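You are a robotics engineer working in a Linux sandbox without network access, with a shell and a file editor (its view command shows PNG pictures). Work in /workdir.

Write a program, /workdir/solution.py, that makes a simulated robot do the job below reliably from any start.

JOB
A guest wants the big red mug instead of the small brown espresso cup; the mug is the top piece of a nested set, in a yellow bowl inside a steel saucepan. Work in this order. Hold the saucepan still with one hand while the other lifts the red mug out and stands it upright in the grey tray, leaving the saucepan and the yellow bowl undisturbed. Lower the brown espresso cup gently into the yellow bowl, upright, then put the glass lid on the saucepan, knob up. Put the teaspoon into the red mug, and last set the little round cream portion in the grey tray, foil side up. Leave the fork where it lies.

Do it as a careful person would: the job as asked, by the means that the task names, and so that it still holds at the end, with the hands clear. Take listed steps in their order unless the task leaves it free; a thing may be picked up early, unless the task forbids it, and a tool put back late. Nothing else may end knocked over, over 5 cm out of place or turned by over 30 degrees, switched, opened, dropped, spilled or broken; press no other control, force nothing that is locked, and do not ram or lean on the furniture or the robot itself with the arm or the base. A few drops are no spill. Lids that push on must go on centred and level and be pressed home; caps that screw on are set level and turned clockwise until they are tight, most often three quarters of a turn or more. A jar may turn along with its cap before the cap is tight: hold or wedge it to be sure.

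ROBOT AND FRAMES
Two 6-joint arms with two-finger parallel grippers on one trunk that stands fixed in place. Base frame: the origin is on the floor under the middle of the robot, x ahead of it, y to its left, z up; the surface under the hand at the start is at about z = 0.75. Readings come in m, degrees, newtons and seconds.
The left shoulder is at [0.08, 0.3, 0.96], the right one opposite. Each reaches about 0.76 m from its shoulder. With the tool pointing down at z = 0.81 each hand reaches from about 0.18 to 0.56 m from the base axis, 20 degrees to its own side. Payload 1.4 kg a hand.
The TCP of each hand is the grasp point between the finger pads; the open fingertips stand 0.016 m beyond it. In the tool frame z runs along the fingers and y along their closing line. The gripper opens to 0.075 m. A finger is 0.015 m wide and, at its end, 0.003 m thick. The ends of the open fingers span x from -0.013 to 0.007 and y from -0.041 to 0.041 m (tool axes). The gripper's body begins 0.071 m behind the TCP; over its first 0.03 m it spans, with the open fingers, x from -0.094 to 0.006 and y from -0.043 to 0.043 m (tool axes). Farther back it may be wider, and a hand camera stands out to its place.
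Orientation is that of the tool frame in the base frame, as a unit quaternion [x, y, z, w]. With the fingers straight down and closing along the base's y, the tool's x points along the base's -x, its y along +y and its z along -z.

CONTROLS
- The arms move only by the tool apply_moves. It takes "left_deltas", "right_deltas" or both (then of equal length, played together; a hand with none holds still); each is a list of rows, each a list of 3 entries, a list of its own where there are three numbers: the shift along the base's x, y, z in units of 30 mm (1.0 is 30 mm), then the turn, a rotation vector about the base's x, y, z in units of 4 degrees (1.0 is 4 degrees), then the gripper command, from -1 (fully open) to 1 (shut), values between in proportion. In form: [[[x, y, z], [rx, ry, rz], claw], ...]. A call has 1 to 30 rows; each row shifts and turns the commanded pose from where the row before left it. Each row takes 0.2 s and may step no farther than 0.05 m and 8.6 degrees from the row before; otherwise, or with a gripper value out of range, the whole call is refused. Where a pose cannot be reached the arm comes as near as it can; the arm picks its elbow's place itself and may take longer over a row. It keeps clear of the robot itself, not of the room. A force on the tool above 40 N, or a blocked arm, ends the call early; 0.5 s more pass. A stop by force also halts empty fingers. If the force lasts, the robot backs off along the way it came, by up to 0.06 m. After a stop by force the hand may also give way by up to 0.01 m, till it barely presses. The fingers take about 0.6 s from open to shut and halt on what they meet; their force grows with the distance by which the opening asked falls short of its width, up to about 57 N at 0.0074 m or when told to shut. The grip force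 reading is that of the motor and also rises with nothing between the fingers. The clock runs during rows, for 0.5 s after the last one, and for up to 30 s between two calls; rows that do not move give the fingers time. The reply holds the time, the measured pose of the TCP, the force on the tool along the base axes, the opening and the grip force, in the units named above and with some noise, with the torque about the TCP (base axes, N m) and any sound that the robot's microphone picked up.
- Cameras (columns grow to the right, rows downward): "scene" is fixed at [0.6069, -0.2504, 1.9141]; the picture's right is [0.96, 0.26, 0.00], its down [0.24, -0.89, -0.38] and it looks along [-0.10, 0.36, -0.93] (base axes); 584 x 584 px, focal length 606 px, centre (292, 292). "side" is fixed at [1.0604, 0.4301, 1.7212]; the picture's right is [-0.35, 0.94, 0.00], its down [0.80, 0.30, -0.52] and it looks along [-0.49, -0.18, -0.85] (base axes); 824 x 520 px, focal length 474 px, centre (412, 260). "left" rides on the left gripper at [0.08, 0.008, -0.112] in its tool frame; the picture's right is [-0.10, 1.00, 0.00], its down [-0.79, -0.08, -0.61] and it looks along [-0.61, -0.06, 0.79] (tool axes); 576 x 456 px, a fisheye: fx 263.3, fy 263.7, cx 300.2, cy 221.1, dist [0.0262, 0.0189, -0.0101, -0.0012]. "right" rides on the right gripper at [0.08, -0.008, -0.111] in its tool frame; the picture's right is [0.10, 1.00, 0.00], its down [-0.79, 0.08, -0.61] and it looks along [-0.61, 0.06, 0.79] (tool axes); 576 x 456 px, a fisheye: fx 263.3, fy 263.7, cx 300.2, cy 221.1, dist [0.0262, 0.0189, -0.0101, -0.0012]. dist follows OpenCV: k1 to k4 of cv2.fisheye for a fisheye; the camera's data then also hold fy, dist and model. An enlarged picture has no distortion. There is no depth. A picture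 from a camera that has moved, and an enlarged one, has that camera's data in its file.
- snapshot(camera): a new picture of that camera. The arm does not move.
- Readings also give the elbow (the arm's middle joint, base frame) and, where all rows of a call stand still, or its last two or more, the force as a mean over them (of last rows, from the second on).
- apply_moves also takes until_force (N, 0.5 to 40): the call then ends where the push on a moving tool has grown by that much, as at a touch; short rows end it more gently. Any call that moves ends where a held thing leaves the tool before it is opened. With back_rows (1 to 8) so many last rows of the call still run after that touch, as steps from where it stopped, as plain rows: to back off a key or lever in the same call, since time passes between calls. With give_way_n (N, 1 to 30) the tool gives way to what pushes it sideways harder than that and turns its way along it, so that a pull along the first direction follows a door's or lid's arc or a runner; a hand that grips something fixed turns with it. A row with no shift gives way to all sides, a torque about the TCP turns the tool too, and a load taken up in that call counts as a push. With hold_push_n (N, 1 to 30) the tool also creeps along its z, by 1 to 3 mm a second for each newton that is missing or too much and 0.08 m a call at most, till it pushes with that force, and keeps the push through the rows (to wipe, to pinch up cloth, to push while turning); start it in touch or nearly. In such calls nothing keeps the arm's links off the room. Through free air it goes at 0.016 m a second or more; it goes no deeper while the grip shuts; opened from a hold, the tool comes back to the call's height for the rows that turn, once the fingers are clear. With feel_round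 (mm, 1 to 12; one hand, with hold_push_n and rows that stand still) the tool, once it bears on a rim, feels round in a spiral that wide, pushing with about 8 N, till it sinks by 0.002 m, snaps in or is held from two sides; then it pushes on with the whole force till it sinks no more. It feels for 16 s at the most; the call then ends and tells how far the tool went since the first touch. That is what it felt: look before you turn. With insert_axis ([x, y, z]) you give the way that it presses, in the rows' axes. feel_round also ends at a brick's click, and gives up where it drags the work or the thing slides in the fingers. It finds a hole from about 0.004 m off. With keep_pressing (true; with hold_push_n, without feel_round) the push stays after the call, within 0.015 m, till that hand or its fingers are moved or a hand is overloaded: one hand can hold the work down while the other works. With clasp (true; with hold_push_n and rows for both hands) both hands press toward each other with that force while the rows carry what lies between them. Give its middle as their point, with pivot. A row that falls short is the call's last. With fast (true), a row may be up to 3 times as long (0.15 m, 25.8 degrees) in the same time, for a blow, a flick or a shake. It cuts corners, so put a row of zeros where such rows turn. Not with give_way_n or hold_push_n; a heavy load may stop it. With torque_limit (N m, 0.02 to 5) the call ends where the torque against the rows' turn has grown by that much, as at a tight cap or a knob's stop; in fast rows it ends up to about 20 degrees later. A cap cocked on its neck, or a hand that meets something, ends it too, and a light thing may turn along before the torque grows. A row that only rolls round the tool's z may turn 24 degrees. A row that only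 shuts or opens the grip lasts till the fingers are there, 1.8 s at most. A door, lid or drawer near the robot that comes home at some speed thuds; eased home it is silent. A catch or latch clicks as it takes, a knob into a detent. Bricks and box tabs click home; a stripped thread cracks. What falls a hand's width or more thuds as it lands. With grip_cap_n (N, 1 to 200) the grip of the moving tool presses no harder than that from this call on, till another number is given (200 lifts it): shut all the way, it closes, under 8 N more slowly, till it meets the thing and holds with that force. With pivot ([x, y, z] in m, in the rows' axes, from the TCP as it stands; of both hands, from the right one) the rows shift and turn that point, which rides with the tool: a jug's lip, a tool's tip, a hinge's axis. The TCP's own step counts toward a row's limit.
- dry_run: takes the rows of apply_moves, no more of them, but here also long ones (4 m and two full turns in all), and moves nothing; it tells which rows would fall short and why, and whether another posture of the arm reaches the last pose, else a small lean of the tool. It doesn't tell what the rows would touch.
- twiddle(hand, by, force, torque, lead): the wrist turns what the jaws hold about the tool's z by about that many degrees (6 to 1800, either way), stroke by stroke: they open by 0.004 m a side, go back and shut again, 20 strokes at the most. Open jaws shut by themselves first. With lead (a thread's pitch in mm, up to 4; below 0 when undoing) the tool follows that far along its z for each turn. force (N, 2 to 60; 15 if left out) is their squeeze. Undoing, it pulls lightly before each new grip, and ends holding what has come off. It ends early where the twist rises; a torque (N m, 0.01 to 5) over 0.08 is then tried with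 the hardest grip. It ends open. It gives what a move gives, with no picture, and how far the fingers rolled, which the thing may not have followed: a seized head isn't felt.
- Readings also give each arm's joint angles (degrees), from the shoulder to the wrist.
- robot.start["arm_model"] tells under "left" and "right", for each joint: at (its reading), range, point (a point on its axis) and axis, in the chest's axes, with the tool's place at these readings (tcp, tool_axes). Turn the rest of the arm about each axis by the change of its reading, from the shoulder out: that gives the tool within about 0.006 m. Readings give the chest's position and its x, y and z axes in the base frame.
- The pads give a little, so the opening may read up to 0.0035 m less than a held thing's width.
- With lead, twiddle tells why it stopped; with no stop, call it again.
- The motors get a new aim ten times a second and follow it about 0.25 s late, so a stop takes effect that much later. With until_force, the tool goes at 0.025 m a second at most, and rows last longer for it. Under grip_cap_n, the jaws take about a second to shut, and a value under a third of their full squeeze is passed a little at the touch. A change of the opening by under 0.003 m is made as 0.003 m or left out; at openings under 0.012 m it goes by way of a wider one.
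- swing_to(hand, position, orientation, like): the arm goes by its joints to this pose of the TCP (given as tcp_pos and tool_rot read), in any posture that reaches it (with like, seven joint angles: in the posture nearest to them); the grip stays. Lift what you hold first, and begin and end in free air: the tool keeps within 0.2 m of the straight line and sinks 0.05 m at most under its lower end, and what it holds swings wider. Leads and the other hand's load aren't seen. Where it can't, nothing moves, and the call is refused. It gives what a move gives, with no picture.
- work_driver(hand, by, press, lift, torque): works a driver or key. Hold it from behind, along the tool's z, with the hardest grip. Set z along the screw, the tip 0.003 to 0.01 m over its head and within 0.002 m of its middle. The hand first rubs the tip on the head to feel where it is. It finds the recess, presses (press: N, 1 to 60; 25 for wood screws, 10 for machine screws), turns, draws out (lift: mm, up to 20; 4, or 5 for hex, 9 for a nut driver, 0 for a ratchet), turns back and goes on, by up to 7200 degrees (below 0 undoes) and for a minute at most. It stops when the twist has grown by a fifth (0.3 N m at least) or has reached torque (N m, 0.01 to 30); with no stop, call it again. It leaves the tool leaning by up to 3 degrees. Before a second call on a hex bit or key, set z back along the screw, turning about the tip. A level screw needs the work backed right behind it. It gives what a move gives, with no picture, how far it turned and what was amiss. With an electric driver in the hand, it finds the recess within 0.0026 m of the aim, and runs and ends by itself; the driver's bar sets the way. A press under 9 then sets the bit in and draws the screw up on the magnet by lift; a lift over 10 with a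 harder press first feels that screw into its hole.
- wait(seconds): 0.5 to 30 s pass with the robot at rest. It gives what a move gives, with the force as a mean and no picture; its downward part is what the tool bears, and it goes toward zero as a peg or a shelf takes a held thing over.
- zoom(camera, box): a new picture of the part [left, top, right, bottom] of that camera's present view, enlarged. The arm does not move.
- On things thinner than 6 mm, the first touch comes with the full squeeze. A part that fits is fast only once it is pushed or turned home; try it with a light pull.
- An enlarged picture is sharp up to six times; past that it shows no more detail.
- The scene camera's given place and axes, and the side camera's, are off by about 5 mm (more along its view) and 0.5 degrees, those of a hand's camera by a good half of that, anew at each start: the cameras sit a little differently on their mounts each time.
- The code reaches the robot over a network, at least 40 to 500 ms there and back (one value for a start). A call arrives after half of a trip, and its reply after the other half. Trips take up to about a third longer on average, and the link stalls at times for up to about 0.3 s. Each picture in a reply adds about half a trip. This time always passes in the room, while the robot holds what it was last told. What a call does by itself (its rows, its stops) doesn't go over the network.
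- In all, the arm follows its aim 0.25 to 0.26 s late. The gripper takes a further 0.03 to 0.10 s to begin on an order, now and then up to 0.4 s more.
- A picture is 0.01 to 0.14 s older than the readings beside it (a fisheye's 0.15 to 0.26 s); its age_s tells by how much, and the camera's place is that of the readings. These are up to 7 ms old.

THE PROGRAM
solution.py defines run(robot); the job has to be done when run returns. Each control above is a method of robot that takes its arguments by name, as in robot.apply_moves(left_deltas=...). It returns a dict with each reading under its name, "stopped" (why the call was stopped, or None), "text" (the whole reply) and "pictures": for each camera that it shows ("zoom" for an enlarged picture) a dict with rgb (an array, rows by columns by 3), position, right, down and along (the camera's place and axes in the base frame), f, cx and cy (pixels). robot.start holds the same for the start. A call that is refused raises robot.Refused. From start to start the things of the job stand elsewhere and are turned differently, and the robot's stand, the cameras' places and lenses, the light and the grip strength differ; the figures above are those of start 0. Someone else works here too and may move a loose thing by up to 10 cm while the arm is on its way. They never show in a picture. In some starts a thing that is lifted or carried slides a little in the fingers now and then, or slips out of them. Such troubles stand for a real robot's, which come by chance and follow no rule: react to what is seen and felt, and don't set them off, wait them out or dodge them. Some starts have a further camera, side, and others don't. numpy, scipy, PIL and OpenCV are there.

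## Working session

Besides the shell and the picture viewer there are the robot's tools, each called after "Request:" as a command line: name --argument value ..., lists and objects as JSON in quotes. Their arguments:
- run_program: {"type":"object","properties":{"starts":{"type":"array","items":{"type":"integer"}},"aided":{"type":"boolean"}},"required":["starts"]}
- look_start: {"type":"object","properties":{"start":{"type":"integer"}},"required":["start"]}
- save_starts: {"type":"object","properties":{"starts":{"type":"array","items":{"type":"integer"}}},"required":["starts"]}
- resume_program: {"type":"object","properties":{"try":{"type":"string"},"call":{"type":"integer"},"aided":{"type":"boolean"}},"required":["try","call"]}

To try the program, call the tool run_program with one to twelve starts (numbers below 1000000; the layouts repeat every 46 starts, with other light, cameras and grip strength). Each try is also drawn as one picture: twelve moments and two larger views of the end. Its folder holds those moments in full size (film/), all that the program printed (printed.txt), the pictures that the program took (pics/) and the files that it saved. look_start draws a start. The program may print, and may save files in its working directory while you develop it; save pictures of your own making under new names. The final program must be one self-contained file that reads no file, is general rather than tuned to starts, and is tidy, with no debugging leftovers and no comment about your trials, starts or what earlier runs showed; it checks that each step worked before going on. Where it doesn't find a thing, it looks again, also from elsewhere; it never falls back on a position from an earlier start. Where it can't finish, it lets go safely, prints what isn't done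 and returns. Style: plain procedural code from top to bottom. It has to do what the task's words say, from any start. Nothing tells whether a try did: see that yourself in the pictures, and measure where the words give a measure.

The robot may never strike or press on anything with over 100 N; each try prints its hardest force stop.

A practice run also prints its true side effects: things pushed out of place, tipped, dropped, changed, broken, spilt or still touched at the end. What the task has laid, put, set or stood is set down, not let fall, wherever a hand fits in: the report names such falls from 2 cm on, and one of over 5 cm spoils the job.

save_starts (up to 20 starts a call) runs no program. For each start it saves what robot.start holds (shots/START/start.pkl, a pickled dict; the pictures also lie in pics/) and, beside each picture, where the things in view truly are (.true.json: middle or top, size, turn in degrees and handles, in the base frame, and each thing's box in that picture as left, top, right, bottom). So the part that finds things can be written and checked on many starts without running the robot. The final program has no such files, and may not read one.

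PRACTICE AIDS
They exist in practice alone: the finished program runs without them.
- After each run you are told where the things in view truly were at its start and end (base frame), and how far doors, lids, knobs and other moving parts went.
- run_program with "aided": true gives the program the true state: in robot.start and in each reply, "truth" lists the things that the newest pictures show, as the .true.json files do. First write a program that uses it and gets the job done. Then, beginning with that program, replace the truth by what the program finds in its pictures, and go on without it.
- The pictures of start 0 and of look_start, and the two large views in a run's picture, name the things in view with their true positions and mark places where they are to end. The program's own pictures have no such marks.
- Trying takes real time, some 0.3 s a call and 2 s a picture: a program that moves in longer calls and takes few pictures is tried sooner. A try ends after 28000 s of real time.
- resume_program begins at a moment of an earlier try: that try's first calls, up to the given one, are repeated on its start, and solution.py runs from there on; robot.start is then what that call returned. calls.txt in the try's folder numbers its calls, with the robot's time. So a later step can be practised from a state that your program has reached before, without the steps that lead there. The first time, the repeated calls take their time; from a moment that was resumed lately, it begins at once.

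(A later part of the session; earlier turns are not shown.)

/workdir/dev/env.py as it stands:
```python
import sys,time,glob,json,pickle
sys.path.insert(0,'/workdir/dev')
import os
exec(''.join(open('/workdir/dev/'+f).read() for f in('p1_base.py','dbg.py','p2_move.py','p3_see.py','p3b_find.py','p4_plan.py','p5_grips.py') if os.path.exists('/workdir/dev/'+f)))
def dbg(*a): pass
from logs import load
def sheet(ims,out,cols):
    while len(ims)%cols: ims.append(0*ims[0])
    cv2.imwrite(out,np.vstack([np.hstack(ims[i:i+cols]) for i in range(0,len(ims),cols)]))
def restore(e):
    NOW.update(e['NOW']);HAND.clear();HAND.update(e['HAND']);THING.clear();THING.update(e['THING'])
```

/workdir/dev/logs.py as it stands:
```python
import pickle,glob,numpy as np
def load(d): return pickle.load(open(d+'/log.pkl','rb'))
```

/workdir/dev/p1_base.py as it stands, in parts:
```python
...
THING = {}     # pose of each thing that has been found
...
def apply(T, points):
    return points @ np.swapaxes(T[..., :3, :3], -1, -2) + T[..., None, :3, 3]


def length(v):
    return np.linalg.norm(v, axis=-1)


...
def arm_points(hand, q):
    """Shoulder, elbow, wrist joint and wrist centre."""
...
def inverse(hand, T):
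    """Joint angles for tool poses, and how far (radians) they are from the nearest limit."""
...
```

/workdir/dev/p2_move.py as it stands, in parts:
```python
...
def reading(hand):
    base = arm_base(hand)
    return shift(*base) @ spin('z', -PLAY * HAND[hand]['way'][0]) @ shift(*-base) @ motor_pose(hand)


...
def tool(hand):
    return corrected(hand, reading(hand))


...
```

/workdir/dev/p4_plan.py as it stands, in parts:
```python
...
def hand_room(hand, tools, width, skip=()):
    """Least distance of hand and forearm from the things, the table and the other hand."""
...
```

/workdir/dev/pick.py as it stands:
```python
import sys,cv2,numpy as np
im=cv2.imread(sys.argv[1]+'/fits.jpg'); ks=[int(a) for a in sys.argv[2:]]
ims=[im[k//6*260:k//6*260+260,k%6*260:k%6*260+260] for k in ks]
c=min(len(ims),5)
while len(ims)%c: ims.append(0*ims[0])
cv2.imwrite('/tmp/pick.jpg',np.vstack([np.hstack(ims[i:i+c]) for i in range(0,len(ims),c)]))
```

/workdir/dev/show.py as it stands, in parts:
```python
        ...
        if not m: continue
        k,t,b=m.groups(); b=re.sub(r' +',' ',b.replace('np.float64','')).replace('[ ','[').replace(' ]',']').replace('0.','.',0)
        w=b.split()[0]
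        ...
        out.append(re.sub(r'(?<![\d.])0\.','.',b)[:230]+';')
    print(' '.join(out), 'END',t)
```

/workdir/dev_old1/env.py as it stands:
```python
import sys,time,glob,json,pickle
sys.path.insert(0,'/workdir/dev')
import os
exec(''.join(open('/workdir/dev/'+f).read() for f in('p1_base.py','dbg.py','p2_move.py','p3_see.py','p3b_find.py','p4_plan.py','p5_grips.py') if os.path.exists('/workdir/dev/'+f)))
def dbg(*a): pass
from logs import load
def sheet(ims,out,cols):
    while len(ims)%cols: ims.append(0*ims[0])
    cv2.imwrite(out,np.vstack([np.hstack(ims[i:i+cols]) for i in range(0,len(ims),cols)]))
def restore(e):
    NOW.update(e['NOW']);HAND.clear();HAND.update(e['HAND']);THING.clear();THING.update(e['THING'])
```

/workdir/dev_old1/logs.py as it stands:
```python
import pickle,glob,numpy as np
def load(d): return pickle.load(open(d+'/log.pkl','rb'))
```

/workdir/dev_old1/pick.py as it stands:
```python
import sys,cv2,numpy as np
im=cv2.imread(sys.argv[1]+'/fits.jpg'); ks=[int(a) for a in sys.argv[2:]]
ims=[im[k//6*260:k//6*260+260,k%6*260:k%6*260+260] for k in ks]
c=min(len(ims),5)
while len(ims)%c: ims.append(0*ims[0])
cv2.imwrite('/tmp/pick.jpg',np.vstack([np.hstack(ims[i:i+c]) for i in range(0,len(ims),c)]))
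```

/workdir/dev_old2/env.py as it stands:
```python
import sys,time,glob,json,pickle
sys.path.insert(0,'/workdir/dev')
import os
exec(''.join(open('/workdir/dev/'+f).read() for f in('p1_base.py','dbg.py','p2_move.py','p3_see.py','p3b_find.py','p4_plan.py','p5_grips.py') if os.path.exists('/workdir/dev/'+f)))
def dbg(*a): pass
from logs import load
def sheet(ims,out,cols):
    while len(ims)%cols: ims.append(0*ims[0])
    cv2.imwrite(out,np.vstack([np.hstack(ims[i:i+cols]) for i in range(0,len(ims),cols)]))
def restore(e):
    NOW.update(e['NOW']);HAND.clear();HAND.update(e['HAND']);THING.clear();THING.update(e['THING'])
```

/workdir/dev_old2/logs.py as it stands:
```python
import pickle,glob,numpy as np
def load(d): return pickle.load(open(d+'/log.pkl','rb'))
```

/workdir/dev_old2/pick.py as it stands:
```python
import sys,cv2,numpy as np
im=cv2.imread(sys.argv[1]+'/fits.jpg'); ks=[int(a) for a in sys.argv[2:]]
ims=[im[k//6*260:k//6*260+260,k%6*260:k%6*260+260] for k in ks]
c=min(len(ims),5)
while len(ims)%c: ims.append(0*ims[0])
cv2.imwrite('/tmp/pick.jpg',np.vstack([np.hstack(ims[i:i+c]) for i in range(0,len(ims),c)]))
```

Request:
run_program --starts '[25,36,10,42,4,33,22,28]' --aided true

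```text
start 25: the program ran to its end; ended at 284 s after 190 calls; force stops 0; side effects: none; picture: runs/022_start25/film.png
truly, at the start (base frame, m): saucepan middle [0.467, 0.13, 0.799], turned 180.0 degrees; red mug middle [0.526, 0.13, 0.823], turned -180.0 degrees; spoon tray middle [0.458, -0.26, 0.764], turned 110.0 degrees; yellow bowl middle [0.544, 0.13, 0.785], turned -180.0 degrees; espresso cup middle [0.475, 0.43, 0.78], turned -53.0 degrees; saucepan lid middle [0.818, 0.35, 0.779], turned -11.0 degrees; teaspoon middle [0.315, 0.349, 0.755], turned 168.0 degrees; cream portion middle [0.413, -0.006, 0.759], turned 170.0 degrees; fork middle [0.75, -0.15, 0.756], turned -180.0 degrees
truly, at the end (base frame, m): saucepan middle [0.467, 0.131, 0.799], turned 180.0 degrees; red mug middle [0.449, -0.247, 0.802], turned 173.0 degrees; spoon tray middle [0.459, -0.259, 0.764], turned 110.0 degrees; yellow bowl middle [0.546, 0.135, 0.785], turned -175.0 degrees; espresso cup middle [0.529, 0.143, 0.796], turned 172.0 degrees; saucepan lid middle [0.833, 0.351, 0.779], turned -12.0 degrees; teaspoon middle [0.315, 0.349, 0.755], turned 168.0 degrees; cream portion middle [0.413, -0.006, 0.759], turned 170.0 degrees
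Trouble: the lid is not between the fingers
Trouble: the left hand has no way to the lid
Trouble: the left hand has no way to the lid
Trouble: the left hand has no way to the lid
Not done: put the lid on the saucepan
Not done: put the teaspoon into the mug
Not done: set the cream portion in the tray

start 36: the program ran to its end; ended at 191 s after 102 calls; force stops 0; side effects: red mug was let fall 4 cm into its place; picture: runs/022_start36/film.png
truly, at the start (base frame, m): saucepan middle [0.467, 0.13, 0.799], turned 180.0 degrees; red mug middle [0.526, 0.13, 0.823], turned -180.0 degrees; spoon tray middle [0.523, -0.245, 0.764], turned -171.0 degrees; yellow bowl middle [0.544, 0.13, 0.785], turned -180.0 degrees; espresso cup middle [0.51, 0.395, 0.78], turned -172.0 degrees; saucepan lid middle [0.808, 0.362, 0.779], turned 55.0 degrees; teaspoon middle [0.269, 0.48, 0.755], turned -47.0 degrees; cream portion middle [0.255, -0.012, 0.759], turned 40.0 degrees; fork middle [0.75, -0.15, 0.756], turned -180.0 degrees
truly, at the end (base frame, m): saucepan middle [0.467, 0.13, 0.799], turned -180.0 degrees; red mug middle [0.557, 0.146, 0.816], turned 177.0 degrees; spoon tray middle [0.523, -0.245, 0.764], turned -171.0 degrees; yellow bowl middle [0.555, 0.132, 0.784], turned 173.0 degrees; espresso cup middle [0.51, 0.395, 0.78], turned -172.0 degrees; saucepan lid middle [0.808, 0.362, 0.779], turned 55.0 degrees; teaspoon middle [0.269, 0.48, 0.755], turned -47.0 degrees; cream portion middle [0.255, -0.012, 0.759], turned 40.0 degrees
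Trouble: stopped in row 8 (right hand): the held thing left the tool; the commanded pose is now the measured one
Trouble: the right hand has no way to the mug
Trouble: the right hand has no way to the mug
Trouble: the right hand has no way to the mug
Not done: stand the red mug in the tray
Not done: lower the espresso cup into the yellow bowl
Not done: put the lid on the saucepan
Not done: put the teaspoon into the mug
Not done: set the cream portion in the tray

start 10: the program ran to its end; ended at 547 s after 296 calls; force stops 0; side effects: none; picture: runs/022_start10/film.png
truly, at the start (base frame, m): saucepan middle [0.467, 0.13, 0.799], turned 180.0 degrees; red mug middle [0.526, 0.13, 0.823], turned -180.0 degrees; spoon tray middle [0.431, -0.281, 0.764], turned 89.0 degrees; yellow bowl middle [0.544, 0.13, 0.785], turned -180.0 degrees; espresso cup middle [0.337, 0.435, 0.78], turned 173.0 degrees; saucepan lid middle [0.666, 0.362, 0.779], turned 30.0 degrees; teaspoon middle [0.447, 0.357, 0.755], turned -117.0 degrees; cream portion middle [0.268, -0.059, 0.759], turned 90.0 degrees; fork middle [0.75, -0.15, 0.756], turned -180.0 degrees
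truly, at the end (base frame, m): saucepan middle [0.467, 0.13, 0.799], turned -180.0 degrees; red mug middle [0.422, -0.253, 0.802], turned 149.0 degrees; spoon tray middle [0.431, -0.281, 0.764], turned 89.0 degrees; yellow bowl middle [0.545, 0.134, 0.785], turned -174.0 degrees; espresso cup middle [0.53, 0.147, 0.795], turned 136.0 degrees; saucepan lid middle [0.55, 0.131, 0.865], turned 1.0 degrees; teaspoon middle [0.406, -0.223, 0.817], turned 167.0 degrees; cream portion middle [0.268, -0.059, 0.759], turned 90.0 degrees
Trouble: the right hand does not get where it is sent
Trouble: the left hand does not get where it is sent
Trouble: stopped in row 6 (left hand): the held thing left the tool; the commanded pose is now the measured one
Trouble: the spoon is nowhere to be seen
Trouble: not all that the step needs has been found
Trouble: the left hand has no way to the spoon
Not done: put the teaspoon into the mug
Not done: set the cream portion in the tray

start 42: the program ran to its end; ended at 617 s after 389 calls; force stops 0; side effects: none; picture: runs/022_start42/film.png
truly, at the start (base frame, m): saucepan middle [0.467, 0.13, 0.799], turned 180.0 degrees; red mug middle [0.526, 0.13, 0.823], turned -180.0 degrees; spoon tray middle [0.441, -0.269, 0.764], turned 120.0 degrees; yellow bowl middle [0.544, 0.13, 0.785], turned -180.0 degrees; espresso cup middle [0.572, 0.427, 0.78], turned -18.0 degrees; saucepan lid middle [0.8, 0.371, 0.779], turned -137.0 degrees; teaspoon middle [0.368, 0.399, 0.755], turned -50.0 degrees; cream portion middle [0.249, 0.053, 0.759], turned -60.0 degrees; fork middle [0.75, -0.15, 0.756], turned -180.0 degrees
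truly, at the end (base frame, m): saucepan middle [0.468, 0.128, 0.799], turned -179.0 degrees; red mug middle [0.442, -0.252, 0.802], turned -167.0 degrees; spoon tray middle [0.441, -0.269, 0.764], turned 120.0 degrees; yellow bowl middle [0.546, 0.131, 0.785], turned 179.0 degrees; espresso cup middle [0.549, 0.131, 0.797], turned -27.0 degrees; saucepan lid middle [0.552, 0.129, 0.866], turned -167.0 degrees; teaspoon middle [0.465, -0.262, 0.818], turned 121.0 degrees; cream portion middle [0.249, 0.053, 0.759], turned -60.0 degrees
Trouble: the right hand has no way to the spoon
Trouble: the right hand has no way to the spoon
Trouble: the right hand has no way to the spoon
Not done: put the teaspoon into the mug
Not done: set the cream portion in the tray

start 4: the program ran to its end; ended at 569 s after 301 calls; force stops 0; side effects: none; picture: runs/022_start4/film.png
truly, at the start (base frame, m): saucepan middle [0.467, 0.13, 0.799], turned 180.0 degrees; red mug middle [0.526, 0.13, 0.823], turned -180.0 degrees; spoon tray middle [0.452, -0.192, 0.764], turned 179.0 degrees; yellow bowl middle [0.544, 0.13, 0.785], turned -180.0 degrees; espresso cup middle [0.448, 0.407, 0.78], turned 77.0 degrees; saucepan lid middle [0.77, 0.343, 0.779], turned -19.0 degrees; teaspoon middle [0.413, 0.272, 0.755], turned 4.0 degrees; cream portion middle [0.244, -0.006, 0.759], turned 66.0 degrees; fork middle [0.75, -0.15, 0.756], turned -180.0 degrees
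truly, at the end (base frame, m): saucepan middle [0.467, 0.13, 0.799], turned 180.0 degrees; red mug middle [0.455, -0.166, 0.802], turned 165.0 degrees; spoon tray middle [0.452, -0.192, 0.764], turned 179.0 degrees; yellow bowl middle [0.546, 0.133, 0.785], turned -174.0 degrees; espresso cup middle [0.533, 0.148, 0.795], turned 121.0 degrees; saucepan lid middle [0.551, 0.129, 0.865], turned -50.0 degrees; teaspoon middle [0.485, -0.181, 0.818], turned 143.0 degrees; cream portion middle [0.422, -0.225, 0.763], turned -87.0 degrees

start 33: the program ran to its end; ended at 937 s after 527 calls; force stops 0; side effects: none; picture: runs/022_start33/film.png
truly, at the start (base frame, m): saucepan middle [0.417, 0.18, 0.799], turned 180.0 degrees; red mug middle [0.476, 0.18, 0.823], turned -180.0 degrees; spoon tray middle [0.406, -0.131, 0.764], turned -120.0 degrees; yellow bowl middle [0.494, 0.18, 0.785], turned -180.0 degrees; espresso cup middle [0.438, 0.435, 0.78], turned 143.0 degrees; saucepan lid middle [0.782, 0.412, 0.779], turned 100.0 degrees; teaspoon middle [0.228, 0.396, 0.755], turned 40.0 degrees; cream portion middle [0.211, -0.053, 0.759], turned 6.0 degrees; fork middle [0.7, -0.1, 0.756], turned -180.0 degrees
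truly, at the end (base frame, m): saucepan middle [0.417, 0.18, 0.799], turned 180.0 degrees; red mug middle [0.401, -0.113, 0.802], turned 170.0 degrees; spoon tray middle [0.406, -0.131, 0.764], turned -120.0 degrees; yellow bowl middle [0.496, 0.183, 0.785], turned -173.0 degrees; espresso cup middle [0.473, 0.204, 0.793], turned 139.0 degrees; saucepan lid middle [0.501, 0.18, 0.865], turned 61.0 degrees; teaspoon middle [0.427, -0.125, 0.817], turned 130.0 degrees; cream portion middle [0.367, -0.198, 0.763], turned -40.0 degrees
Trouble: the right hand does not get where it is sent
Trouble: stopped in row 10 (left hand): the held thing left the tool; the commanded pose is now the measured one
Trouble: the spoon is nowhere to be seen
Trouble: the spoon is nowhere to be seen
Trouble: the spoon is nowhere to be seen

start 22: the program ran to its end; ended at 626 s after 345 calls; force stops 0; side effects: none; picture: runs/022_start22/film.png
truly, at the start (base frame, m): saucepan middle [0.467, 0.13, 0.799], turned 180.0 degrees; red mug middle [0.526, 0.13, 0.823], turned -180.0 degrees; spoon tray middle [0.459, -0.259, 0.764], turned -20.0 degrees; yellow bowl middle [0.544, 0.13, 0.785], turned -180.0 degrees; espresso cup middle [0.4, 0.385, 0.78], turned 30.0 degrees; saucepan lid middle [0.605, 0.365, 0.779], turned 4.0 degrees; teaspoon middle [0.245, 0.345, 0.755], turned -69.0 degrees; cream portion middle [0.298, 0.0, 0.759], turned -16.0 degrees; fork middle [0.75, -0.15, 0.756], turned -180.0 degrees
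truly, at the end (base frame, m): saucepan middle [0.466, 0.13, 0.799], turned 180.0 degrees; red mug middle [0.474, -0.232, 0.802], turned 136.0 degrees; spoon tray middle [0.459, -0.259, 0.764], turned -20.0 degrees; yellow bowl middle [0.547, 0.135, 0.785], turned -173.0 degrees; espresso cup middle [0.548, 0.151, 0.796], turned 42.0 degrees; saucepan lid middle [0.549, 0.131, 0.865], turned -27.0 degrees; teaspoon middle [0.319, 0.333, 0.755], turned 101.0 degrees; cream portion middle [0.298, 0.0, 0.759], turned -16.0 degrees
Trouble: the right hand does not get where it is sent
Trouble: the left hand does not see the lid where it was
Trouble: stopped in row 5 (left hand): the held thing left the tool; the commanded pose is now the measured one
Trouble: stopped in row 5 (left hand): the held thing left the tool; the commanded pose is now the measured one
Trouble: stopped in row 5 (left hand): the held thing left the tool; the commanded pose is now the measured one
Not done: put the teaspoon into the mug
Not done: set the cream portion in the tray

start 28: the program ran to its end; ended at 325 s after 213 calls; force stops 0; side effects: none; picture: runs/022_start28/film.png
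truly, at the start (base frame, m): saucepan middle [0.467, 0.13, 0.799], turned 180.0 degrees; red mug middle [0.526, 0.13, 0.823], turned -180.0 degrees; spoon tray middle [0.558, -0.303, 0.764], turned 3.0 degrees; yellow bowl middle [0.544, 0.13, 0.785], turned -180.0 degrees; espresso cup middle [0.563, 0.331, 0.78], turned 108.0 degrees; saucepan lid middle [0.725, 0.338, 0.779], turned -93.0 degrees; teaspoon middle [0.274, 0.346, 0.755], turned -73.0 degrees; cream portion middle [0.256, 0.109, 0.759], turned -20.0 degrees; fork middle [0.75, -0.15, 0.756], turned -180.0 degrees
truly, at the end (base frame, m): saucepan middle [0.466, 0.13, 0.799], turned -180.0 degrees; red mug middle [0.529, 0.15, 0.818], turned -167.0 degrees; spoon tray middle [0.558, -0.303, 0.764], turned 3.0 degrees; yellow bowl middle [0.548, 0.135, 0.784], turned -169.0 degrees; espresso cup middle [0.563, 0.331, 0.78], turned 108.0 degrees; saucepan lid middle [0.725, 0.338, 0.779], turned -93.0 degrees; teaspoon middle [0.274, 0.346, 0.755], turned -73.0 degrees; cream portion middle [0.256, 0.109, 0.759], turned -20.0 degrees
Trouble: the right hand does not get where it is sent
Trouble: the right hand does not get where it is sent
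Trouble: the right hand does not get where it is sent
Trouble: the mug is nowhere to be seen
Trouble: not all that the step needs has been found
Trouble: the mug is nowhere to be seen
Not done: stand the red mug in the tray
Not done: lower the espresso cup into the yellow bowl
Not done: put the lid on the saucepan
Not done: put the teaspoon into the mug
Not done: set the cream portion in the tray
```

```bash
cd /workdir; python3 dev/show.py runs/022_start{25,36,28,10} | sed 's/ truth |//g; s/L [lr] [a-z]* d14[^;]*;//g; s/tilts //g'
```

```text
## 022_start25
vary .06; 
=mug[19 15s] L l pan d4 q.76 9,-2,6/-0,-0,-0 #10; put mug value .25 [.457 -.25 .753] [-4. 16. 122. -5. -19. -15.];  L r mug d6 q.70 -6,19,0/-7,-2,0 #22; mug true 7 believed 1; touched early 9.9; L s mug d8 q.95 3,-7,-10/-1,2,-0 #24; mug [.468 -.249 .754] y173 t0 | bowl [.545 .134 .754] y-176 t14; 
=cup[93 146s] cup true 1 believed 1; cup [.542 .141 .766] y172 t6; 
=lid[136 216s] choose lid [('left', (.45)), ('right', (-18.0))]; TROUBLE[150] the lid is not between the fingers; L s lid d8 q.88 15,1,0/0,0,-0 #56; lid [.833 .351 .75] y-12 t0; 
=lid[163 259s] choose lid [('left', (-8.0)), ('right', (-18.0))]; choose lid [('left', (-6.28)), ('right', (-16.28))]; grip left lid value -6.28 [-. 83. 6. 121. -27. -143.]; TROUBLE[163] the left hand has no way to the lid; 
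=lid[172 266s] choose lid [('left', (-8.0)), ('right', (-18.0))]; choose lid [('left', (-6.28)), ('right', (-16.28))]; grip left lid value -6.28 [-. 83. 6. 121. -26. -142.]; TROUBLE[172] the left hand has no way to the lid; 
=lid[181 273s] choose lid [('left', (-8.0)), ('right', (-18.0))]; choose lid [('left', (-6.28)), ('right', (-16.28))]; grip left lid value -6.28 [-. 83. 6. 121. -26. -142.]; TROUBLE[181] the left hand has no way to the lid; END 280
## 022_start36
vary .095; 
=mug[19 16s] !![56] row 8 (right hand): the held thing left the tool; L s mug d8 q.21 1,-4,0/0,6,0 #17; mug [.577 .145 .768] y177 t14 | bowl [.555 .132 .753] y173 t22; 
=mug[70 128s] choose mug [('right', (-8.73))]; choose mug [('right', (-7.03))]; grip right mug value -7.03 [44. 82. 6. 145. -6. -171.]; TROUBLE[70] the right hand has no way to the mug; L s mug d8 q.20 -1,-3,0/16,-18,0 #23; 
=mug[79 141s] choose mug [('right', (-8.73))]; choose mug [('right', (-7.03))]; grip right mug value -7.03 [44. 82. 6. 145. -6. -171.]; TROUBLE[79] the right hand has no way to the mug; L s mug d8 q.18 -1,-3,0/16,-18,0 #29; 
=mug[88 154s] choose mug [('right', (-8.73))]; choose mug [('right', (-7.03))]; grip right mug value -7.03 [44. 82. 6. 145. -6. -171.]; TROUBLE[88] the right hand has no way to the mug; L s mug d8 q.20 -4,-3,0/16,-18,-0 #35; END 191
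## 022_start28
vary .06; L s lid d8 q.79 1,11,0/-0,0,0 #4; 
=mug[19 15s] grip right mug value .27 [43. 61. 39. 29. 13. -.]; !![44] None ['right hand out of reach, approached as far as the arm can: row 5 (row 5: the arm would meet the other a; !![45] None ['right hand out of reach, approached as far as the arm can: row 2 (row 2: the arm would meet the other a; !![46] None ['right hand out of reach, approached as far as the arm can: row 2 (row 2: the arm would meet the other a; !![47] None ['right hand out of reach, approached as far as the arm can: row 2 (row 2: the arm would meet the other a; !![49] None ['right hand out of reach, approached as far as the arm can: row 6 (row 6: the arm would meet the other a; !![50] None ['right hand out of reach, approached as far as the arm can: row 2 (row 2: the arm would meet the other a; !![51] None ['right hand out of reach, approached as far as the arm can: row 2 (row 2: the arm would meet the other a; !![52] None ['right hand out of reach, approached as far as the arm can: row 2 (row 2: the arm would meet the other a; !![54] None ['right hand out of reach, approached as far as the arm can: row 2 (row 2: the arm would meet the other a; !![55] None ['right hand out of reach, approached as far as the arm can: row 3 (row 3: the arm would meet the other a; TROUBLE[55] the right hand does not get where it is sent; L s mug d8 q.56 -9,13,0/0,5,0 #15; mug [.546 .14 .774] y-173 t11 | bowl [.545 .133 .754] y-172 t14; 
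=mug[67 109s] choose mug [('right', (.36))]; grip right mug value .29 [42. 62. 38. 30. 9. -6.]; !![76] None ['right hand out of reach, approached as far as the arm can: row 3 (row 3: the arm would meet the other a; !![77] None ['right hand out of reach, approached as far as the arm can: row 2 (row 2: the arm would meet the other a; TROUBLE[77] the right hand does not get where it is sent; L s mug d8 q.47 -6,19,0/8,5,0 #22; L s mug d8 q.49 2,-5,0/-0,-0,0 #23; L s mug d8 q.51 0,33,0/-0,-0,0 #24; mug [.548 .146 .773] y-171 t16 | bowl [.546 .135 .754] y-171 t17; 
=mug[91 158s] choose mug [('right', (-.0))]; grip right mug value -.00 [44. 63. 32. 38. 18. .]; !![97] None ['right hand out of reach, approached as far as the arm can: row 1 (row 1: the arm would meet the other a; grip right mug value -.10 [44. 65. 33. 33. 12. -10.]; !![101] None ['right hand out of reach, approached as far as the arm can: row 2 (row 2: the arm would meet the other a; !![102] None ['right hand out of reach, approached as far as the arm can: row 3 (row 3: the arm would meet the other a; TROUBLE[102] the right hand does not get where it is sent; !![105] None ['right hand out of reach, approached as far as the arm can: row 4 (row 4: the arm would meet the other a; L s mug d8 q.44 -7,22,0/11,4,0 #30; L s mug d8 q.45 1,-0,0/0,0,0 #31; L s mug d8 q.30 -1,-2,0/0,0,0 #32; L s mug d8 q.30 -0,0,0/0,0,0 #33; L s mug d8 q.47 4,-1,0/-0,0,0 #34; L s mug d8 q.21 2,1,0/-0,-0,0 #35; L s mug d8 q.39 1,-17,28/-0,-0,0 #36; L s mug d8 q.29 -1,-12,28/0,-0,0 #37; L s mug d8 q.20 -3,5,0/-0,-0,0 #38; L s mug d8 q.19 -2,1,0/-0,-0,0 #39; L s mug d8 q.42 2,-4,0/0,-0,0 #40; L s mug d8 q.11 -2,4,0/-0,0,0 #41; L s mug d8 q.45 2,-1,0/-0,-0,0 #42; L s mug d8 q.30 1,15,-28/0,-0,0 #43; L s mug d8 q.15 -0,0,0/-0,0,0 #44; L s mug d8 q.11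 -2,1,0/-0,-0,0 #45; L s mug d8 q.43 -16,1,0/-0,0,0 #46; L s mug d8 q.20 3,8,28/-0,-0,0 #47; L s mug d8 q.17 -24,-29,0/0,-0,0 #48; L s mug d8 q.36 -1,-7,0/-0,-0,0 #49; L s mug d8 q.44 -36,-18,0/-0,-0,0 #50; L s mug d8 q.38 -1,-8,0/-0,0,0 #51; L s mug d8 q.35 0,1,0/0,-0,0 #52; L s mug d8 q.25 1,-0,0/0,-0,0 #53; L s mug d8 q.17 -20,-21,0/-0,-0,0 #54; L s mug d8 q.34 -8,-22,-28/0,-0,0 #55; L s mug d8 q.14 0,-0,0/-0,-0,0 #56; L s mug d8 q.39 -1,-8,0/-0,-0,0 #57; L s mug d8 q.32 -16,-17,-28/0,-0,0 #58; L s mug d8 q.38 -16,-1,0/-0,0,0 #59; L s mug d8 q.19 -3,-5,0/-0,0,0 #60; TROUBLE[154] the mug is nowhere to be seen; mug [.548 .153 .77] y-167 t23 | bowl [.548 .135 .753] y-169 t22; 
=mug[158 209s] TROUBLE[158] not all that the step needs has been found; L s mug d8 q.33 -3,4,0/-0,-0,0 #65; L s mug d8 q.30 4,-3,0/-0,0,0 #66; L s mug d8 q.16 2,-0,0/-0,-0,0 #67; L s mug d8 q.34 3,1,0/-0,-0,0 #68; L s mug d8 q.21 2,1,0/0,-0,0 #69; L s mug d8 q.33 4,2,0/-0,-0,0 #70; L s mug d8 q.32 0,-14,28/-0,-0,0 #71; L s mug d8 q.23 -2,5,0/0,0,0 #72; L s mug d8 q.14 -1,4,0/-0,0,0 #73; L s mug d8 q.35 -1,0,0/-0,-0,0 #74; L s mug d8 q.15 6,-16,0/0,-0,0 #75; L s mug d8 q.33 0,-0,0/-0,-0,0 #76; L s mug d8 q.31 2,-2,0/-0,-0,0 #77; L s mug d8 q.11 -2,1,0/-0,-0,0 #78; L s mug d8 q.16 -0,1,0/-0,0,0 #79; L s mug d8 q.43 -16,0,0/-0,-0,0 #80; L s mug d8 q.19 -4,-2,0/0,-0,0 #81; L s mug d8 q.18 -24,-29,0/-0,0,0 #82; L s mug d8 q.35 2,-11,0/-0,0,0 #83; L s mug d8 q.17 -3,-8,0/0,0,0 #84; L s mug d8 q.37 -1,-7,0/-0,0,0 #85; L s mug d8 q.30 -8,-11,-28/-0,-0,0 #86; L s mug d8 q.25 1,0,0/0,-0,0 #87; L s mug d8 q.20 -8,2,0/-0,0,0 #88; L s mug d8 q.46 -50,-24,-28/-0,0,0 #89; L s mug d8 q.15 0,-0,0/-0,0,0 #90; L s mug d8 q.38 1,-9,0/-0,0,0 #91; L s mug d8 q.34 1,0,0/0,-0,0 #92; L s mug d8 q.38 -15,3,0/-0,-0,0 #93; L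 s mug d8 q.21 -0,-0,0/0,0,0 #94; TROUBLE[204] the mug is nowhere to be seen; END 325
## 022_start10
vary .08; 
=mug[19 16s]  TROUBLE[53] the right hand does not get where it is sent; mug [.589 -.587 .909] y112 t8 | bowl [.545 .134 .754] y-175 t14; 
=mug[64 119s] put mug value .28 [.444 -.257 .753] [1. 10. 131. -13. 2. 2.]; mug true 2 believed 1; mug [.439 -.263 .754] y149 t0; 
=cup[93 174s]   cup true 1 believed 2; touched early 7.6; L s cup d8 q.58 -4,-1,-8/0,0,-0 #49; cup [.539 .138 .765] y136 t9; 
=lid[135 251s] lid true 1 believed 1; lid off [-.5 .3 .]; lid [.55 .131 .837] y1 t0; 
=spoon[180 331s] TROUBLE[183] the left hand does not get where it is sent; 
=spoon[193 358s]  H l spoon d3 q.90 -4,6,4/2,4,-0 #82; L l mug d5 q.36 -5,-4,6/-2,-0,-0 #83; H l spoon d3 q.25 2,-1,-1/1,-0,-1 #84; spoon true 28 believed 68; !![226] row 6 (left hand): the held thing left the tool; L s spoon d8 q.06 1,-1,0/0,-0,-1 #91; L s spoon d8 q.38 1,-3,0/-0,0,1 #92; L s spoon d8 q.51 2,-9,0/0,0,-9 #93; L s spoon d8 q.54 1,1,0/0,0,2 #94; L s spoon d8 q.45 -1,-1,0/-0,-0,-0 #95; L s spoon d8 q.31 -2,0,0/0,0,2 #96; L s spoon d8 q.38 1,-6,0/0,0,-2 #97; L s spoon d8 q.15 3,-0,0/0,0,-5 #98; L s spoon d8 q.27 0,1,0/-0,-0,3 #99; L s spoon d8 q.42 3,-0,0/-0,-0,-0 #100; L s spoon d8 q.20 2,-1,0/0,0,2 #101; L s spoon d8 q.36 -2,2,0/0,0,1 #102; L s spoon d8 q.36 -0,-1,0/-0,0,1 #103; L s spoon d8 q.35 6,2,0/-0,0,-0 #104; L s spoon d8 q.47 4,1,0/0,0,-0 #105; L s spoon d8 q.37 24,18,0/0,-0,1 #106; L s spoon d8 q.48 4,1,0/0,0,-0 #107; L s spoon d8 q.39 25,18,0/0,-0,1 #108; L s spoon d8 q.42 4,4,0/-0,0,2 #109; L s spoon d8 q.28 2,-2,0/0,0,2 #110; L s spoon d8 q.23 -3,-1,0/-0,-0,-0 #111; L s spoon d8 q.44 4,1,0/0,-0,-1 #112; L s spoon d8 q.41 2,-4,0/0,0,4 #113; L s spoon d8 q.40 4,4,0/-0,-0,2 #114; L s spoon d8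 q.51 1,-6,0/0,0,-4 #115; TROUBLE[275] the spoon is nowhere to be seen; spoon [.406 -.223 .812] y167 t100; 
=spoon[275 449s] TROUBLE[275] not all that the step needs has been found; L s spoon d8 q.37 -0,-3,0/0,0,1 #121; L s spoon d8 q.57 2,-9,0/-0,0,-9 #122; 
=spoon[285 523s] choose spoon [('left', (-8.57)), ('right', (-8.55))]; choose spoon [('left', (-6.71)), ('right', (-6.87))]; grip left spoon value -6.71 [-21. 41. 86. 53. . -24.]; TROUBLE[285] the left hand has no way to the spoon; L s spoon d8 q.35 2,-3,0/-0,-0,1 #129; L s spoon d8 q.57 2,-9,0/-0,0,-9 #130; END 536
```

```bash
cd /workdir; python3 - <<'E'
s=open('dev/show.py').read()
s=s.replace("        out.append(re.sub(r'(?<![\\d.])0\\.'","""        if not lvl and (b.startswith('L ') and ' d14 ' in b and q>.55): continue
        key=b[:9] if b.startswith('L s') else b.split(']')[-1][:25] if b.startswith('!!') else None
        if key and key==last: out.append('+'); continue
        last=key; b=b.replace('truth |','').replace('tilts ','').replace('believed','vs').replace("None ['",'').replace(' out of reach, approached as far as the arm can','').replace('the ','')
        out.append(re.sub(r'(?<![\\d.])0\\.'""").replace("out=[]\n","out=[]; last=None\n").replace("[:110]","[:140]").replace("print(' '.join(out),","print(' '.join(out).replace(' +','+'),")
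open('dev/show.py','w').write(s)
E
python3 dev/show.py runs/022_start{42,4,33,22}
```

```text
## 022_start42
vary .095; L s cream d8 q.21 -2,-1,0/0,-0,0 #6; 
=mug[20 15s] put mug value .23 [.45 -.26 .753] [-7. 16. 120. -. -28. -26.]; L r mug d6 q.89 -12,2,0/-5,1,-0 #23; mug true 8 vs 1; touched early 6.6; L s mug d8 q.87 2,-6,-6/-1,1,-0 #25;  mug [.461 -.248 .754] y-167 t0; 
=cup[89 148s] put cup value -.13 [.532 .123 .767] [-20. 50. 58. 52. . -1.]; cup true 2 vs 2;  cup [.536 .137 .767] y-27 t2 | bowl [.545 .132 .754] y178 t14; 
=lid[139 227s] lid true 0 vs 1; touched early 7.8; lid off [3.3 -1.6 .];  lid [.553 .128 .839] y-167 t1;  lid [.552 .129 .837] y-167 t0; 
=spoon[181 299s] H l spoon d3 q.40 1,-2,2/3,0,-0 #76; spoon true 80 vs 81; leaning q .71; L s spoon d8 q.35 2,-60,-67/69,40,5 #83;+++++++++++++++++++++  spoon [.465 -.262 .814] y121 t69; 
=spoon[261 382s] choose spoon [('left', (-8.54)), ('right', (-8.54))]; choose spoon [('left', (-7.15)), ('right', (-7.04))]; grip right spoon value -7.04 [13. 84. 6. 93. 3. 11.]; TROUBLE[261] right hand has no way to spoon; L s spoon d8 q.50 -2,-11,0/0,-0,-1 #110;++++++++++++++++++++++++ 
=spoon[305 443s] choose spoon [('left', (-8.57)), ('right', (-8.55))]; choose spoon [('left', (-7.16)), ('right', (-7.04))]; grip right spoon value -7.04 [11. 84. 6. 90. -. 11.]; TROUBLE[305] right hand has no way to spoon; L s spoon d8 q.50 -3,-11,0/-0,-0,-1 #140;++++++++++++++++++++++++ 
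=spoon[349 505s] choose spoon [('left', (-8.57)), ('right', (-8.55))]; choose spoon [('left', (-7.16)), ('right', (-7.04))]; grip right spoon value -7.04 [11. 84. 6. 90. -. 11.]; TROUBLE[349] right hand has no way to spoon; L s spoon d8 q.51 -3,-11,0/0,-0,-1 #170;+++++++++++++++++++++ END 566
## 022_start4
vary .08; L s lid d8 q.87 10,2,0/-0,-0,0 #4; L s cream d8 q.29 0,3,0/0,0,0 #6; 
=mug[20 16s] mug true 1 vs 0;  mug [.474 -.171 .754] y165 t0 | bowl [.544 .134 .754] y-174 t15; 
=cup[87 152s] cup true 0 vs 0; touched early 8.8; L s cup d8 q.54 -5,2,-9/0,0,0 #47;  cup [.538 .137 .765] y122 t8; 
=lid[132 232s] lid true 0 vs 0; touched early 8.0; lid off [3.3 -1.4 .];  lid [.553 .129 .838] y-50 t1;  lid [.551 .129 .836] y-50 t0 | cup [.54 .137 .765] y121 t8 | bowl [.546 .133 .754] y-174 t16; 
=spoon[172 306s] choose spoon [('left', (-8.51)), ('right', (-8.54))]; touched early 6.4; spoon true 4 vs 1; L s spoon d8 q.82 9,5,-1/0,-0,-2 #78;  spoon [.424 .271 .75] y-101 t0; 
=spoon[213 383s] L l mug d5 q.87 -7,14,11/-1,1,-0 #87; H l spoon d3 q.40 1,-0,2/-1,3,0 #88; spoon true 81 vs 81; leaning q .79;  spoon [.485 -.181 .814] y143 t65; 
=cream[260 471s] put cream value .20 [.426 -.237 .753] [-1. 36. 95. 49. -10. 89.]; cream true 2 vs 1; L s cream d8 q.51 -0,-0,1/-0,0,0 #107; leaning q .78;  cream [.422 -.225 .753] y-87 t0; END 564
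## 022_start33
vary .095; 
=mug[19 16s] !![47] right hand: row 4 (row 4: arm would meet other arm;+ TROUBLE[48] right hand does not get where it is sent; L s mug d8 q.86 -9,16,0/0,6,-0 #15;  mug [.496 .19 .774] y-173 t11 | bowl [.495 .184 .754] y-173 t14; 
=mug[61 112s] !![79] right hand: row 1 (row 1: arm would meet other arm;+ mug true 1 vs 1;  mug [.42 -.116 .754] y170 t0 | bowl [.497 .185 .754] y-171 t18; 
=cup[117 220s] H l cup d3 q.54 0,-0,-0/0,-0,0 #48; cup true 1 vs 0; L s cup d8 q.53 -2,2,-5/0,-0,0 #54;  cup [.482 .197 .763] y140 t7; 
=lid[160 297s] !![180] row 10 (left hand): held thing left tool;  lid [.784 .408 .75] y101 t0; 
=lid[192 350s] lid true 1 vs 0; lid off [1.6 -.1 .];  lid [.501 .18 .836] y61 t0;  bowl [.496 .183 .754] y-173 t19; 
=spoon[233 427s] choose spoon [('left', (-8.54)), ('right', (-8.54))]; spoon true 4 vs 0;  spoon [.33 .421 .75] y99 t0; 
=spoon[272 497s] H l spoon d4 q.86 -0,-0,-1/-0,-7,-0 #101; H l spoon d3 q.35 2,-2,1/2,2,-0 #106; spoon true 78 vs 81; leaning q .55; L s spoon d8 q.30 -21,-29,-67/51,62,4 #113;++++++++++++++++++++++++ TROUBLE[354] spoon is nowhere to be seen;  spoon [.427 -.124 .812] y130 t77; 
=cream[354 585s] choose cream [('left', (-9.2)), ('right', (-.37))]; grip right cream value -.37 [51. 49. 80. 75. -9. 19.]; grip right cream value -.38 [52. 51. 76. 77. -9. 21.]; !![373] right hand: row 30 (row 30: joint 4 at its end (1 is at shoulder); cream true 2 vs 1; L s cream d8 q.80 -4,6,5/-0,1,-0 #148; leaning q .57; L s spoon d8 q.26 -18,-26,-67/48,64,8 #149;++++++++++++++++++++++++ TROUBLE[431] spoon is nowhere to be seen;  cream [.327 -.288 .75] y-54 t0; 
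=cream[431 736s] put cream value .29 [.369 -.185 .753] [17. 21. 118. 23. -14. -36.]; cream true 5 vs 2; L s cream d8 q.28 -13,-15,1/-0,-0,-0 #187;+++++++++++++++ leaning q .54; L s spoon d8 q.26 -20,-29,-67/51,62,4 #204;++++++++++++++++++++++++ TROUBLE[527] spoon is nowhere to be seen;  cream [.367 -.198 .753] y-40 t0; END 860
## 022_start22
vary .06; 
=mug[19 16s] TROUBLE[59] right hand does not get where it is sent;  mug [.616 -.611 .894] y113 t6 | bowl [.545 .133 .754] y-176 t15; 
=mug[68 122s] put mug value .19 [.479 -.252 .753] [6. 16. 126. -15. 14. 10.]; mug true 2 vs 1;  mug [.488 -.245 .754] y136 t0; 
=cup[99 178s] put cup value .20 [.54 .132 .767] [-21. 54. 50. 61. -13. -39.]; cup true 1 vs 1; L s cup d8 q.65 -3,8,-0/-0,0,-0 #49;  cup [.538 .141 .766] y41 t7; 
=lid[143 256s] L l lid d4 q.32 8,6,3/0,-0,0 #53; L l lid d4 q.30 7,1,3/1,1,0 #54; TROUBLE[153] left hand does not see lid where it was; L s lid d8 q.13 14,9,0/-0,-0,0 #58;  lid [.65 .398 .75] y4 t0; 
=lid[167 295s] lid true 1 vs 0; lid off [-.3 1.4 .];  lid [.55 .131 .837] y-26 t0;  bowl [.547 .135 .754] y-173 t16; 
=spoon[211 374s] choose spoon [('left', (-8.57)), ('right', (-8.54))]; !![231] row 5 (left hand): held thing left tool;  spoon [.242 .347 .75] y-70 t0; 
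=spoon[243 430s] choose spoon [('left', (-8.57)), ('right', (-8.54))]; !![260] row 5 (left hand): held thing left tool;  spoon [.241 .35 .75] y-71 t0; 
=spoon[272 484s] choose spoon [('left', (-8.57)), ('right', (-8.54))]; !![290] row 5 (left hand): held thing left tool;  spoon [.239 .35 .75] y-68 t0; 
=spoon[302 540s] choose spoon [('left', (-8.57)), ('right', (-8.54))]; H l spoon d4 q.92 -8,2,0/-1,-1,1 #114; spoon true 11 vs 4; L s spoon d8 q.86 2,-8,5/1,-0,1 #121;  spoon [.319 .333 .75] y101 t0; END 620
```

```bash
cd /workdir; f() { sed 's/offset//; s/doubt //; s/  */ /g; s/np.float64//g; s/drive //; s/runs.022_start//; s/.dbg.txt//' | cut -c1-125; }; grep 'grip left pan\|grip right mug' runs/022_*/dbg.txt | awk -F: '{k=$1 substr($2,index($2,"grip"),12); c[k]++; if(c[k]==2) print}' | f; for n in 10 22 36; do echo; sed -n '/jaws right 0 /,/TROUBLE/p' runs/022_start$n/dbg.txt | head -7 | f; done; cat > /tmp/c3.py <<'E'
exec(open('/workdir/dev/env.py').read())
for d in sorted(glob.glob('/workdir/runs/02[12]_*')):
    e=[e for e in load(d) if e['kind']=='look' and e['hand']=='right' and e['name']=='mug'][0]
    print(d[-7:],np.round(e['truth']['mug'][:2,3]-e['truth']['pan'][:2,3],3),end='; ')
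E
python3 /tmp/c3.py
```

```text
10:[24 43s] grip left pan value 0.79 [-40. 5. 123. 17. -24. -32.]
10:[41 79s] grip right mug value 0.86 [43. 57. 45. 23. 12. 1.]
22:[24 43s] grip left pan value 0.74 [-38. 5. 125. 16. -22. -32.]
22:[38 74s] grip right mug value 0.64 [42. 59. 44. 23. 10. -4.]
25:[24 38s] grip left pan value 0.76 [-38. 7. 122. 17. -22. -32.]
25:[45 73s] grip right mug value 0.66 [43. 60. 43. 25. 17. 4.]
28:[24 38s] grip left pan value 0.71 [-31. 16. 105. 49. -7. -30.]
28:[43 75s] grip right mug value 0.27 [43. 61. 39. 29. 13. -0.]
33:[24 42s] grip left pan value 0.62 [-29. 3. 119. 48. -4. -28.]
33:[40 79s] grip right mug value 1.39 [50. 58. 42. 26. 14. -0.]
36:[24 47s] grip left pan value 0.75 [-36. 6. 124. 17. -19. -32.]
36:[38 80s] grip right mug value 0.68 [45. 60. 41. 26. 21. 3.]
4:[25 43s] grip left pan value 0.77 [-36. 7. 121. 17. -20. -33.]
4:[42 77s] grip right mug value 0.96 [43. 61. 39. 28. 14. 3.]
42:[25 39s] grip left pan value 0.74 [-39. 5. 125. 15. -23. -33.]
42:[43 76s] grip right mug value 0.63 [45. 60. 42. 26. 22. 2.]

[49 90s] jaws right 0 0.0086 59.2
[50 92s] r 6 at [0.572 0.107 0.875] miss [0.3 2. 1.3] [ 0.5 -0.8 0.2] bias [1. 0. 2.] elb 43 F [-2.8, -1.8, -5.2] 
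[51 94s] r 8 at [0.574 0.11 0.901] miss [-1.4 -0.4 3.3] [ 0.2 0.2 -0.1] bias [2. 2. 3.] elb 40 F [1.2, -0.4, -4.9] 
[52 98s] r 13 at [0.56 0.1 0.972] miss [-0.3 -1.1 -7.7] [-0.3 0.7 -0.1] bias [0. 2. 7.] elb 17 F [-7.4, -5.2, -4.6] 
[53 99s] r 3 at [0.558 0.099 0.951] miss [ 1. 0.3 13.1] [ 0.8 -0.8 -0.1] bias [ 0. 1. -1.] elb 20 F [7.8, 7.1, 0.4] 
[53 99s] TROUBLE the right hand does not get where it is sent

[55 95s] jaws right 0 0.0084 50.0
[56 97s] r 6 at [0.564 0.098 0.878] miss [-0.9 -0.2 0.6] [ 0.1 -0.3 0. ] bias [1. 2. 2.] elb 38 F [-6.5, -6.5, -5.5] 
[57 100s] r 8 at [0.563 0.098 0.904] miss [ 0.5 -0.5 3.1] [ 0.2 -0.1 -0.1] bias [1. 2. 3.] elb 35 F [3.9, 3.8, -5.6] 
[58 103s] r 13 at [0.55 0.087 0.957] miss [ 1.2 0.8 10.1] [ 0.8 -1.1 -0.3] bias [1. 1. 6.] elb 9 F [-3.5, -2.6, -4.2] 
[59 105s] r 4 at [0.552 0.086 0.986] miss [ -1.7 0.9 -18.5] [-1.4 1.7 0.3] bias [ 2. 2. 16.] elb 11 F [-2.6, -3.0, -4.1] 
[59 105s] TROUBLE the right hand does not get where it is sent

[54 102s] jaws right 0 0.0078 52.1
[55 105s] r 6 at [0.557 0.106 0.876] miss [-0.7 0.3 1.8] [ 0.2 -0.3 -0. ] bias [3. 1. 1.] elb 36 F [-0.5, -0.5, -4.2] 
[56 108s] !! stopped in row 8 (right hand): the held thing left the tool; the commanded pose is now the measured one ['stoppe
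[56 108s] TROUBLE stopped in row 8 (right hand): the held thing left the tool; the commanded pose is now the measured one
start10 [-0.004  0.009]; start19 [-0.004  0.009]; start25 [-0.004  0.008]; _start5 [-0.003  0.008]; start10 [-0.004  0.009]; start22 [-0.004  0.009]; start25 [-0.004  0.008]; start28 [-0.004  0.009]; start33 [-0.004  0.009]; start36 [-0.004  0.009]; _start4 [-0.004  0.009]; start42 [-0.003  0.008]; 
```

```bash
cd /workdir; cat > /tmp/c3.py <<'E'
exec(open('/workdir/dev/env.py').read())
for d in sorted(glob.glob('/workdir/runs/022_*'))[:3]:
    print([(e['call'],int(1e3*(e['truth']['mug'][1,3]-e['truth']['pan'][1,3]))) for e in load(d) if e['kind']=='look'][:14])
def dist(hand='right',other='left'):
    A=arm_points(hand,inverse(hand,reading(hand))[0]); B=arm_points(other,inverse(other,reading(other))[0])
    def chain(P,T): 
        pts=np.r_[P[1:],apply(T,np.array([[-.044,0,-.08]]))]
        return np.concatenate([np.linspace(pts[k],pts[k+1],8) for k in range(3)])
    a,b=chain(A,reading(hand)),chain(B,reading(other)); D=length(a[:,None]-b); k=np.unravel_index(D.argmin(),D.shape)
    return '%.3f%s'%(D.min(),tuple(int(i) for i in k))
for d in sorted(glob.glob('/workdir/runs/022_*')):
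    o=d[-7:]
    for e in [e for e in load(d) if e['kind']=='look' and e['hand']=='right' and e['name']=='mug' and e['doubt']>0 and e['pic'] is not None][2:8]:
        restore(e); o+=' %d:%s/%.3f'%(e['call'],dist(),hand_room('right',tool('right')[None],.03,list(THING))[0])
    print(o.replace('0.','.'))
E
python3 /tmp/c3.py; python3 dev/pick.py runs/022_start36 15 17 18 24 ; cp /tmp/pick.jpg /tmp/p1.jpg;  python3 dev/pick.py runs/022_start25 50 51 52 53; python3 -c "
import cv2,numpy as np
cv2.imwrite('/tmp/a.jpg',cv2.resize(np.vstack([cv2.imread('/tmp/p1.jpg'),cv2.imread('/tmp/pick.jpg')]),None,fx=1.3,fy=1.3))"; grep 'grip left lid\|jaws left 0 ' runs/022_start25/dbg.txt | head -6
```

```text
[(6, 0), (7, 0), (9, 0), (11, 0), (13, 0), (15, 0), (17, 0), (19, 0), (23, 0), (27, 0), (29, 0), (32, 0), (40, 9), (43, 9)]
[(6, 0), (7, 0), (9, 0), (11, 0), (13, 0), (15, 0), (17, 0), (19, 0), (23, 0), (26, 0), (28, 0), (30, 0), (37, 9), (40, 9)]
[(6, 0), (7, 0), (9, 0), (11, 0), (13, 0), (15, 0), (17, 0), (19, 0), (23, 0), (28, 0), (33, 0), (36, 0), (44, 8), (47, 8)]
start10 45:.153(15, 23)/.059 47:.148(14, 23)/.051
start22 45:.171(17, 23)/.050 49:.167(15, 23)/.058 51:.164(14, 23)/.050
start25 50:.145(15, 22)/.036 55:.145(15, 23)/.040 57:.139(15, 23)/.029
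start28 53:.134(14, 13)/.026 72:.141(15, 9)/.022 75:.141(13, 13)/.023 99:.113(15, 7)/-.007
start33 46:.134(15, 13)/.032 67:.157(17, 10)/.030 71:.148(15, 14)/.030 76:.147(13, 14)/.028 81:.148(11, 15)/.030
start36 43:.150(15, 20)/.043 45:.146(15, 22)/.047 50:.139(15, 23)/.036
_start4 49:.155(17, 23)/.044 52:.148(15, 23)/.048 54:.145(15, 23)/.039
start42 48:.145(15, 22)/.037 50:.140(15, 23)/.040 52:.138(14, 23)/.032
[38 56s] jaws left 0 0.0229 4.6
[39 57s] jaws left 0 0.0228 21.5
[105 170s] jaws left 0 0.0607 20.9
[136 216s] grip left lid value 0.45 [ 3. 82. 21.  7. -0. -2.]
[141 233s] grip left lid value 0.56 [ 4. 80. 24.  6. -1. -1.]
[150 244s] jaws left 0 0.0 39.9
```

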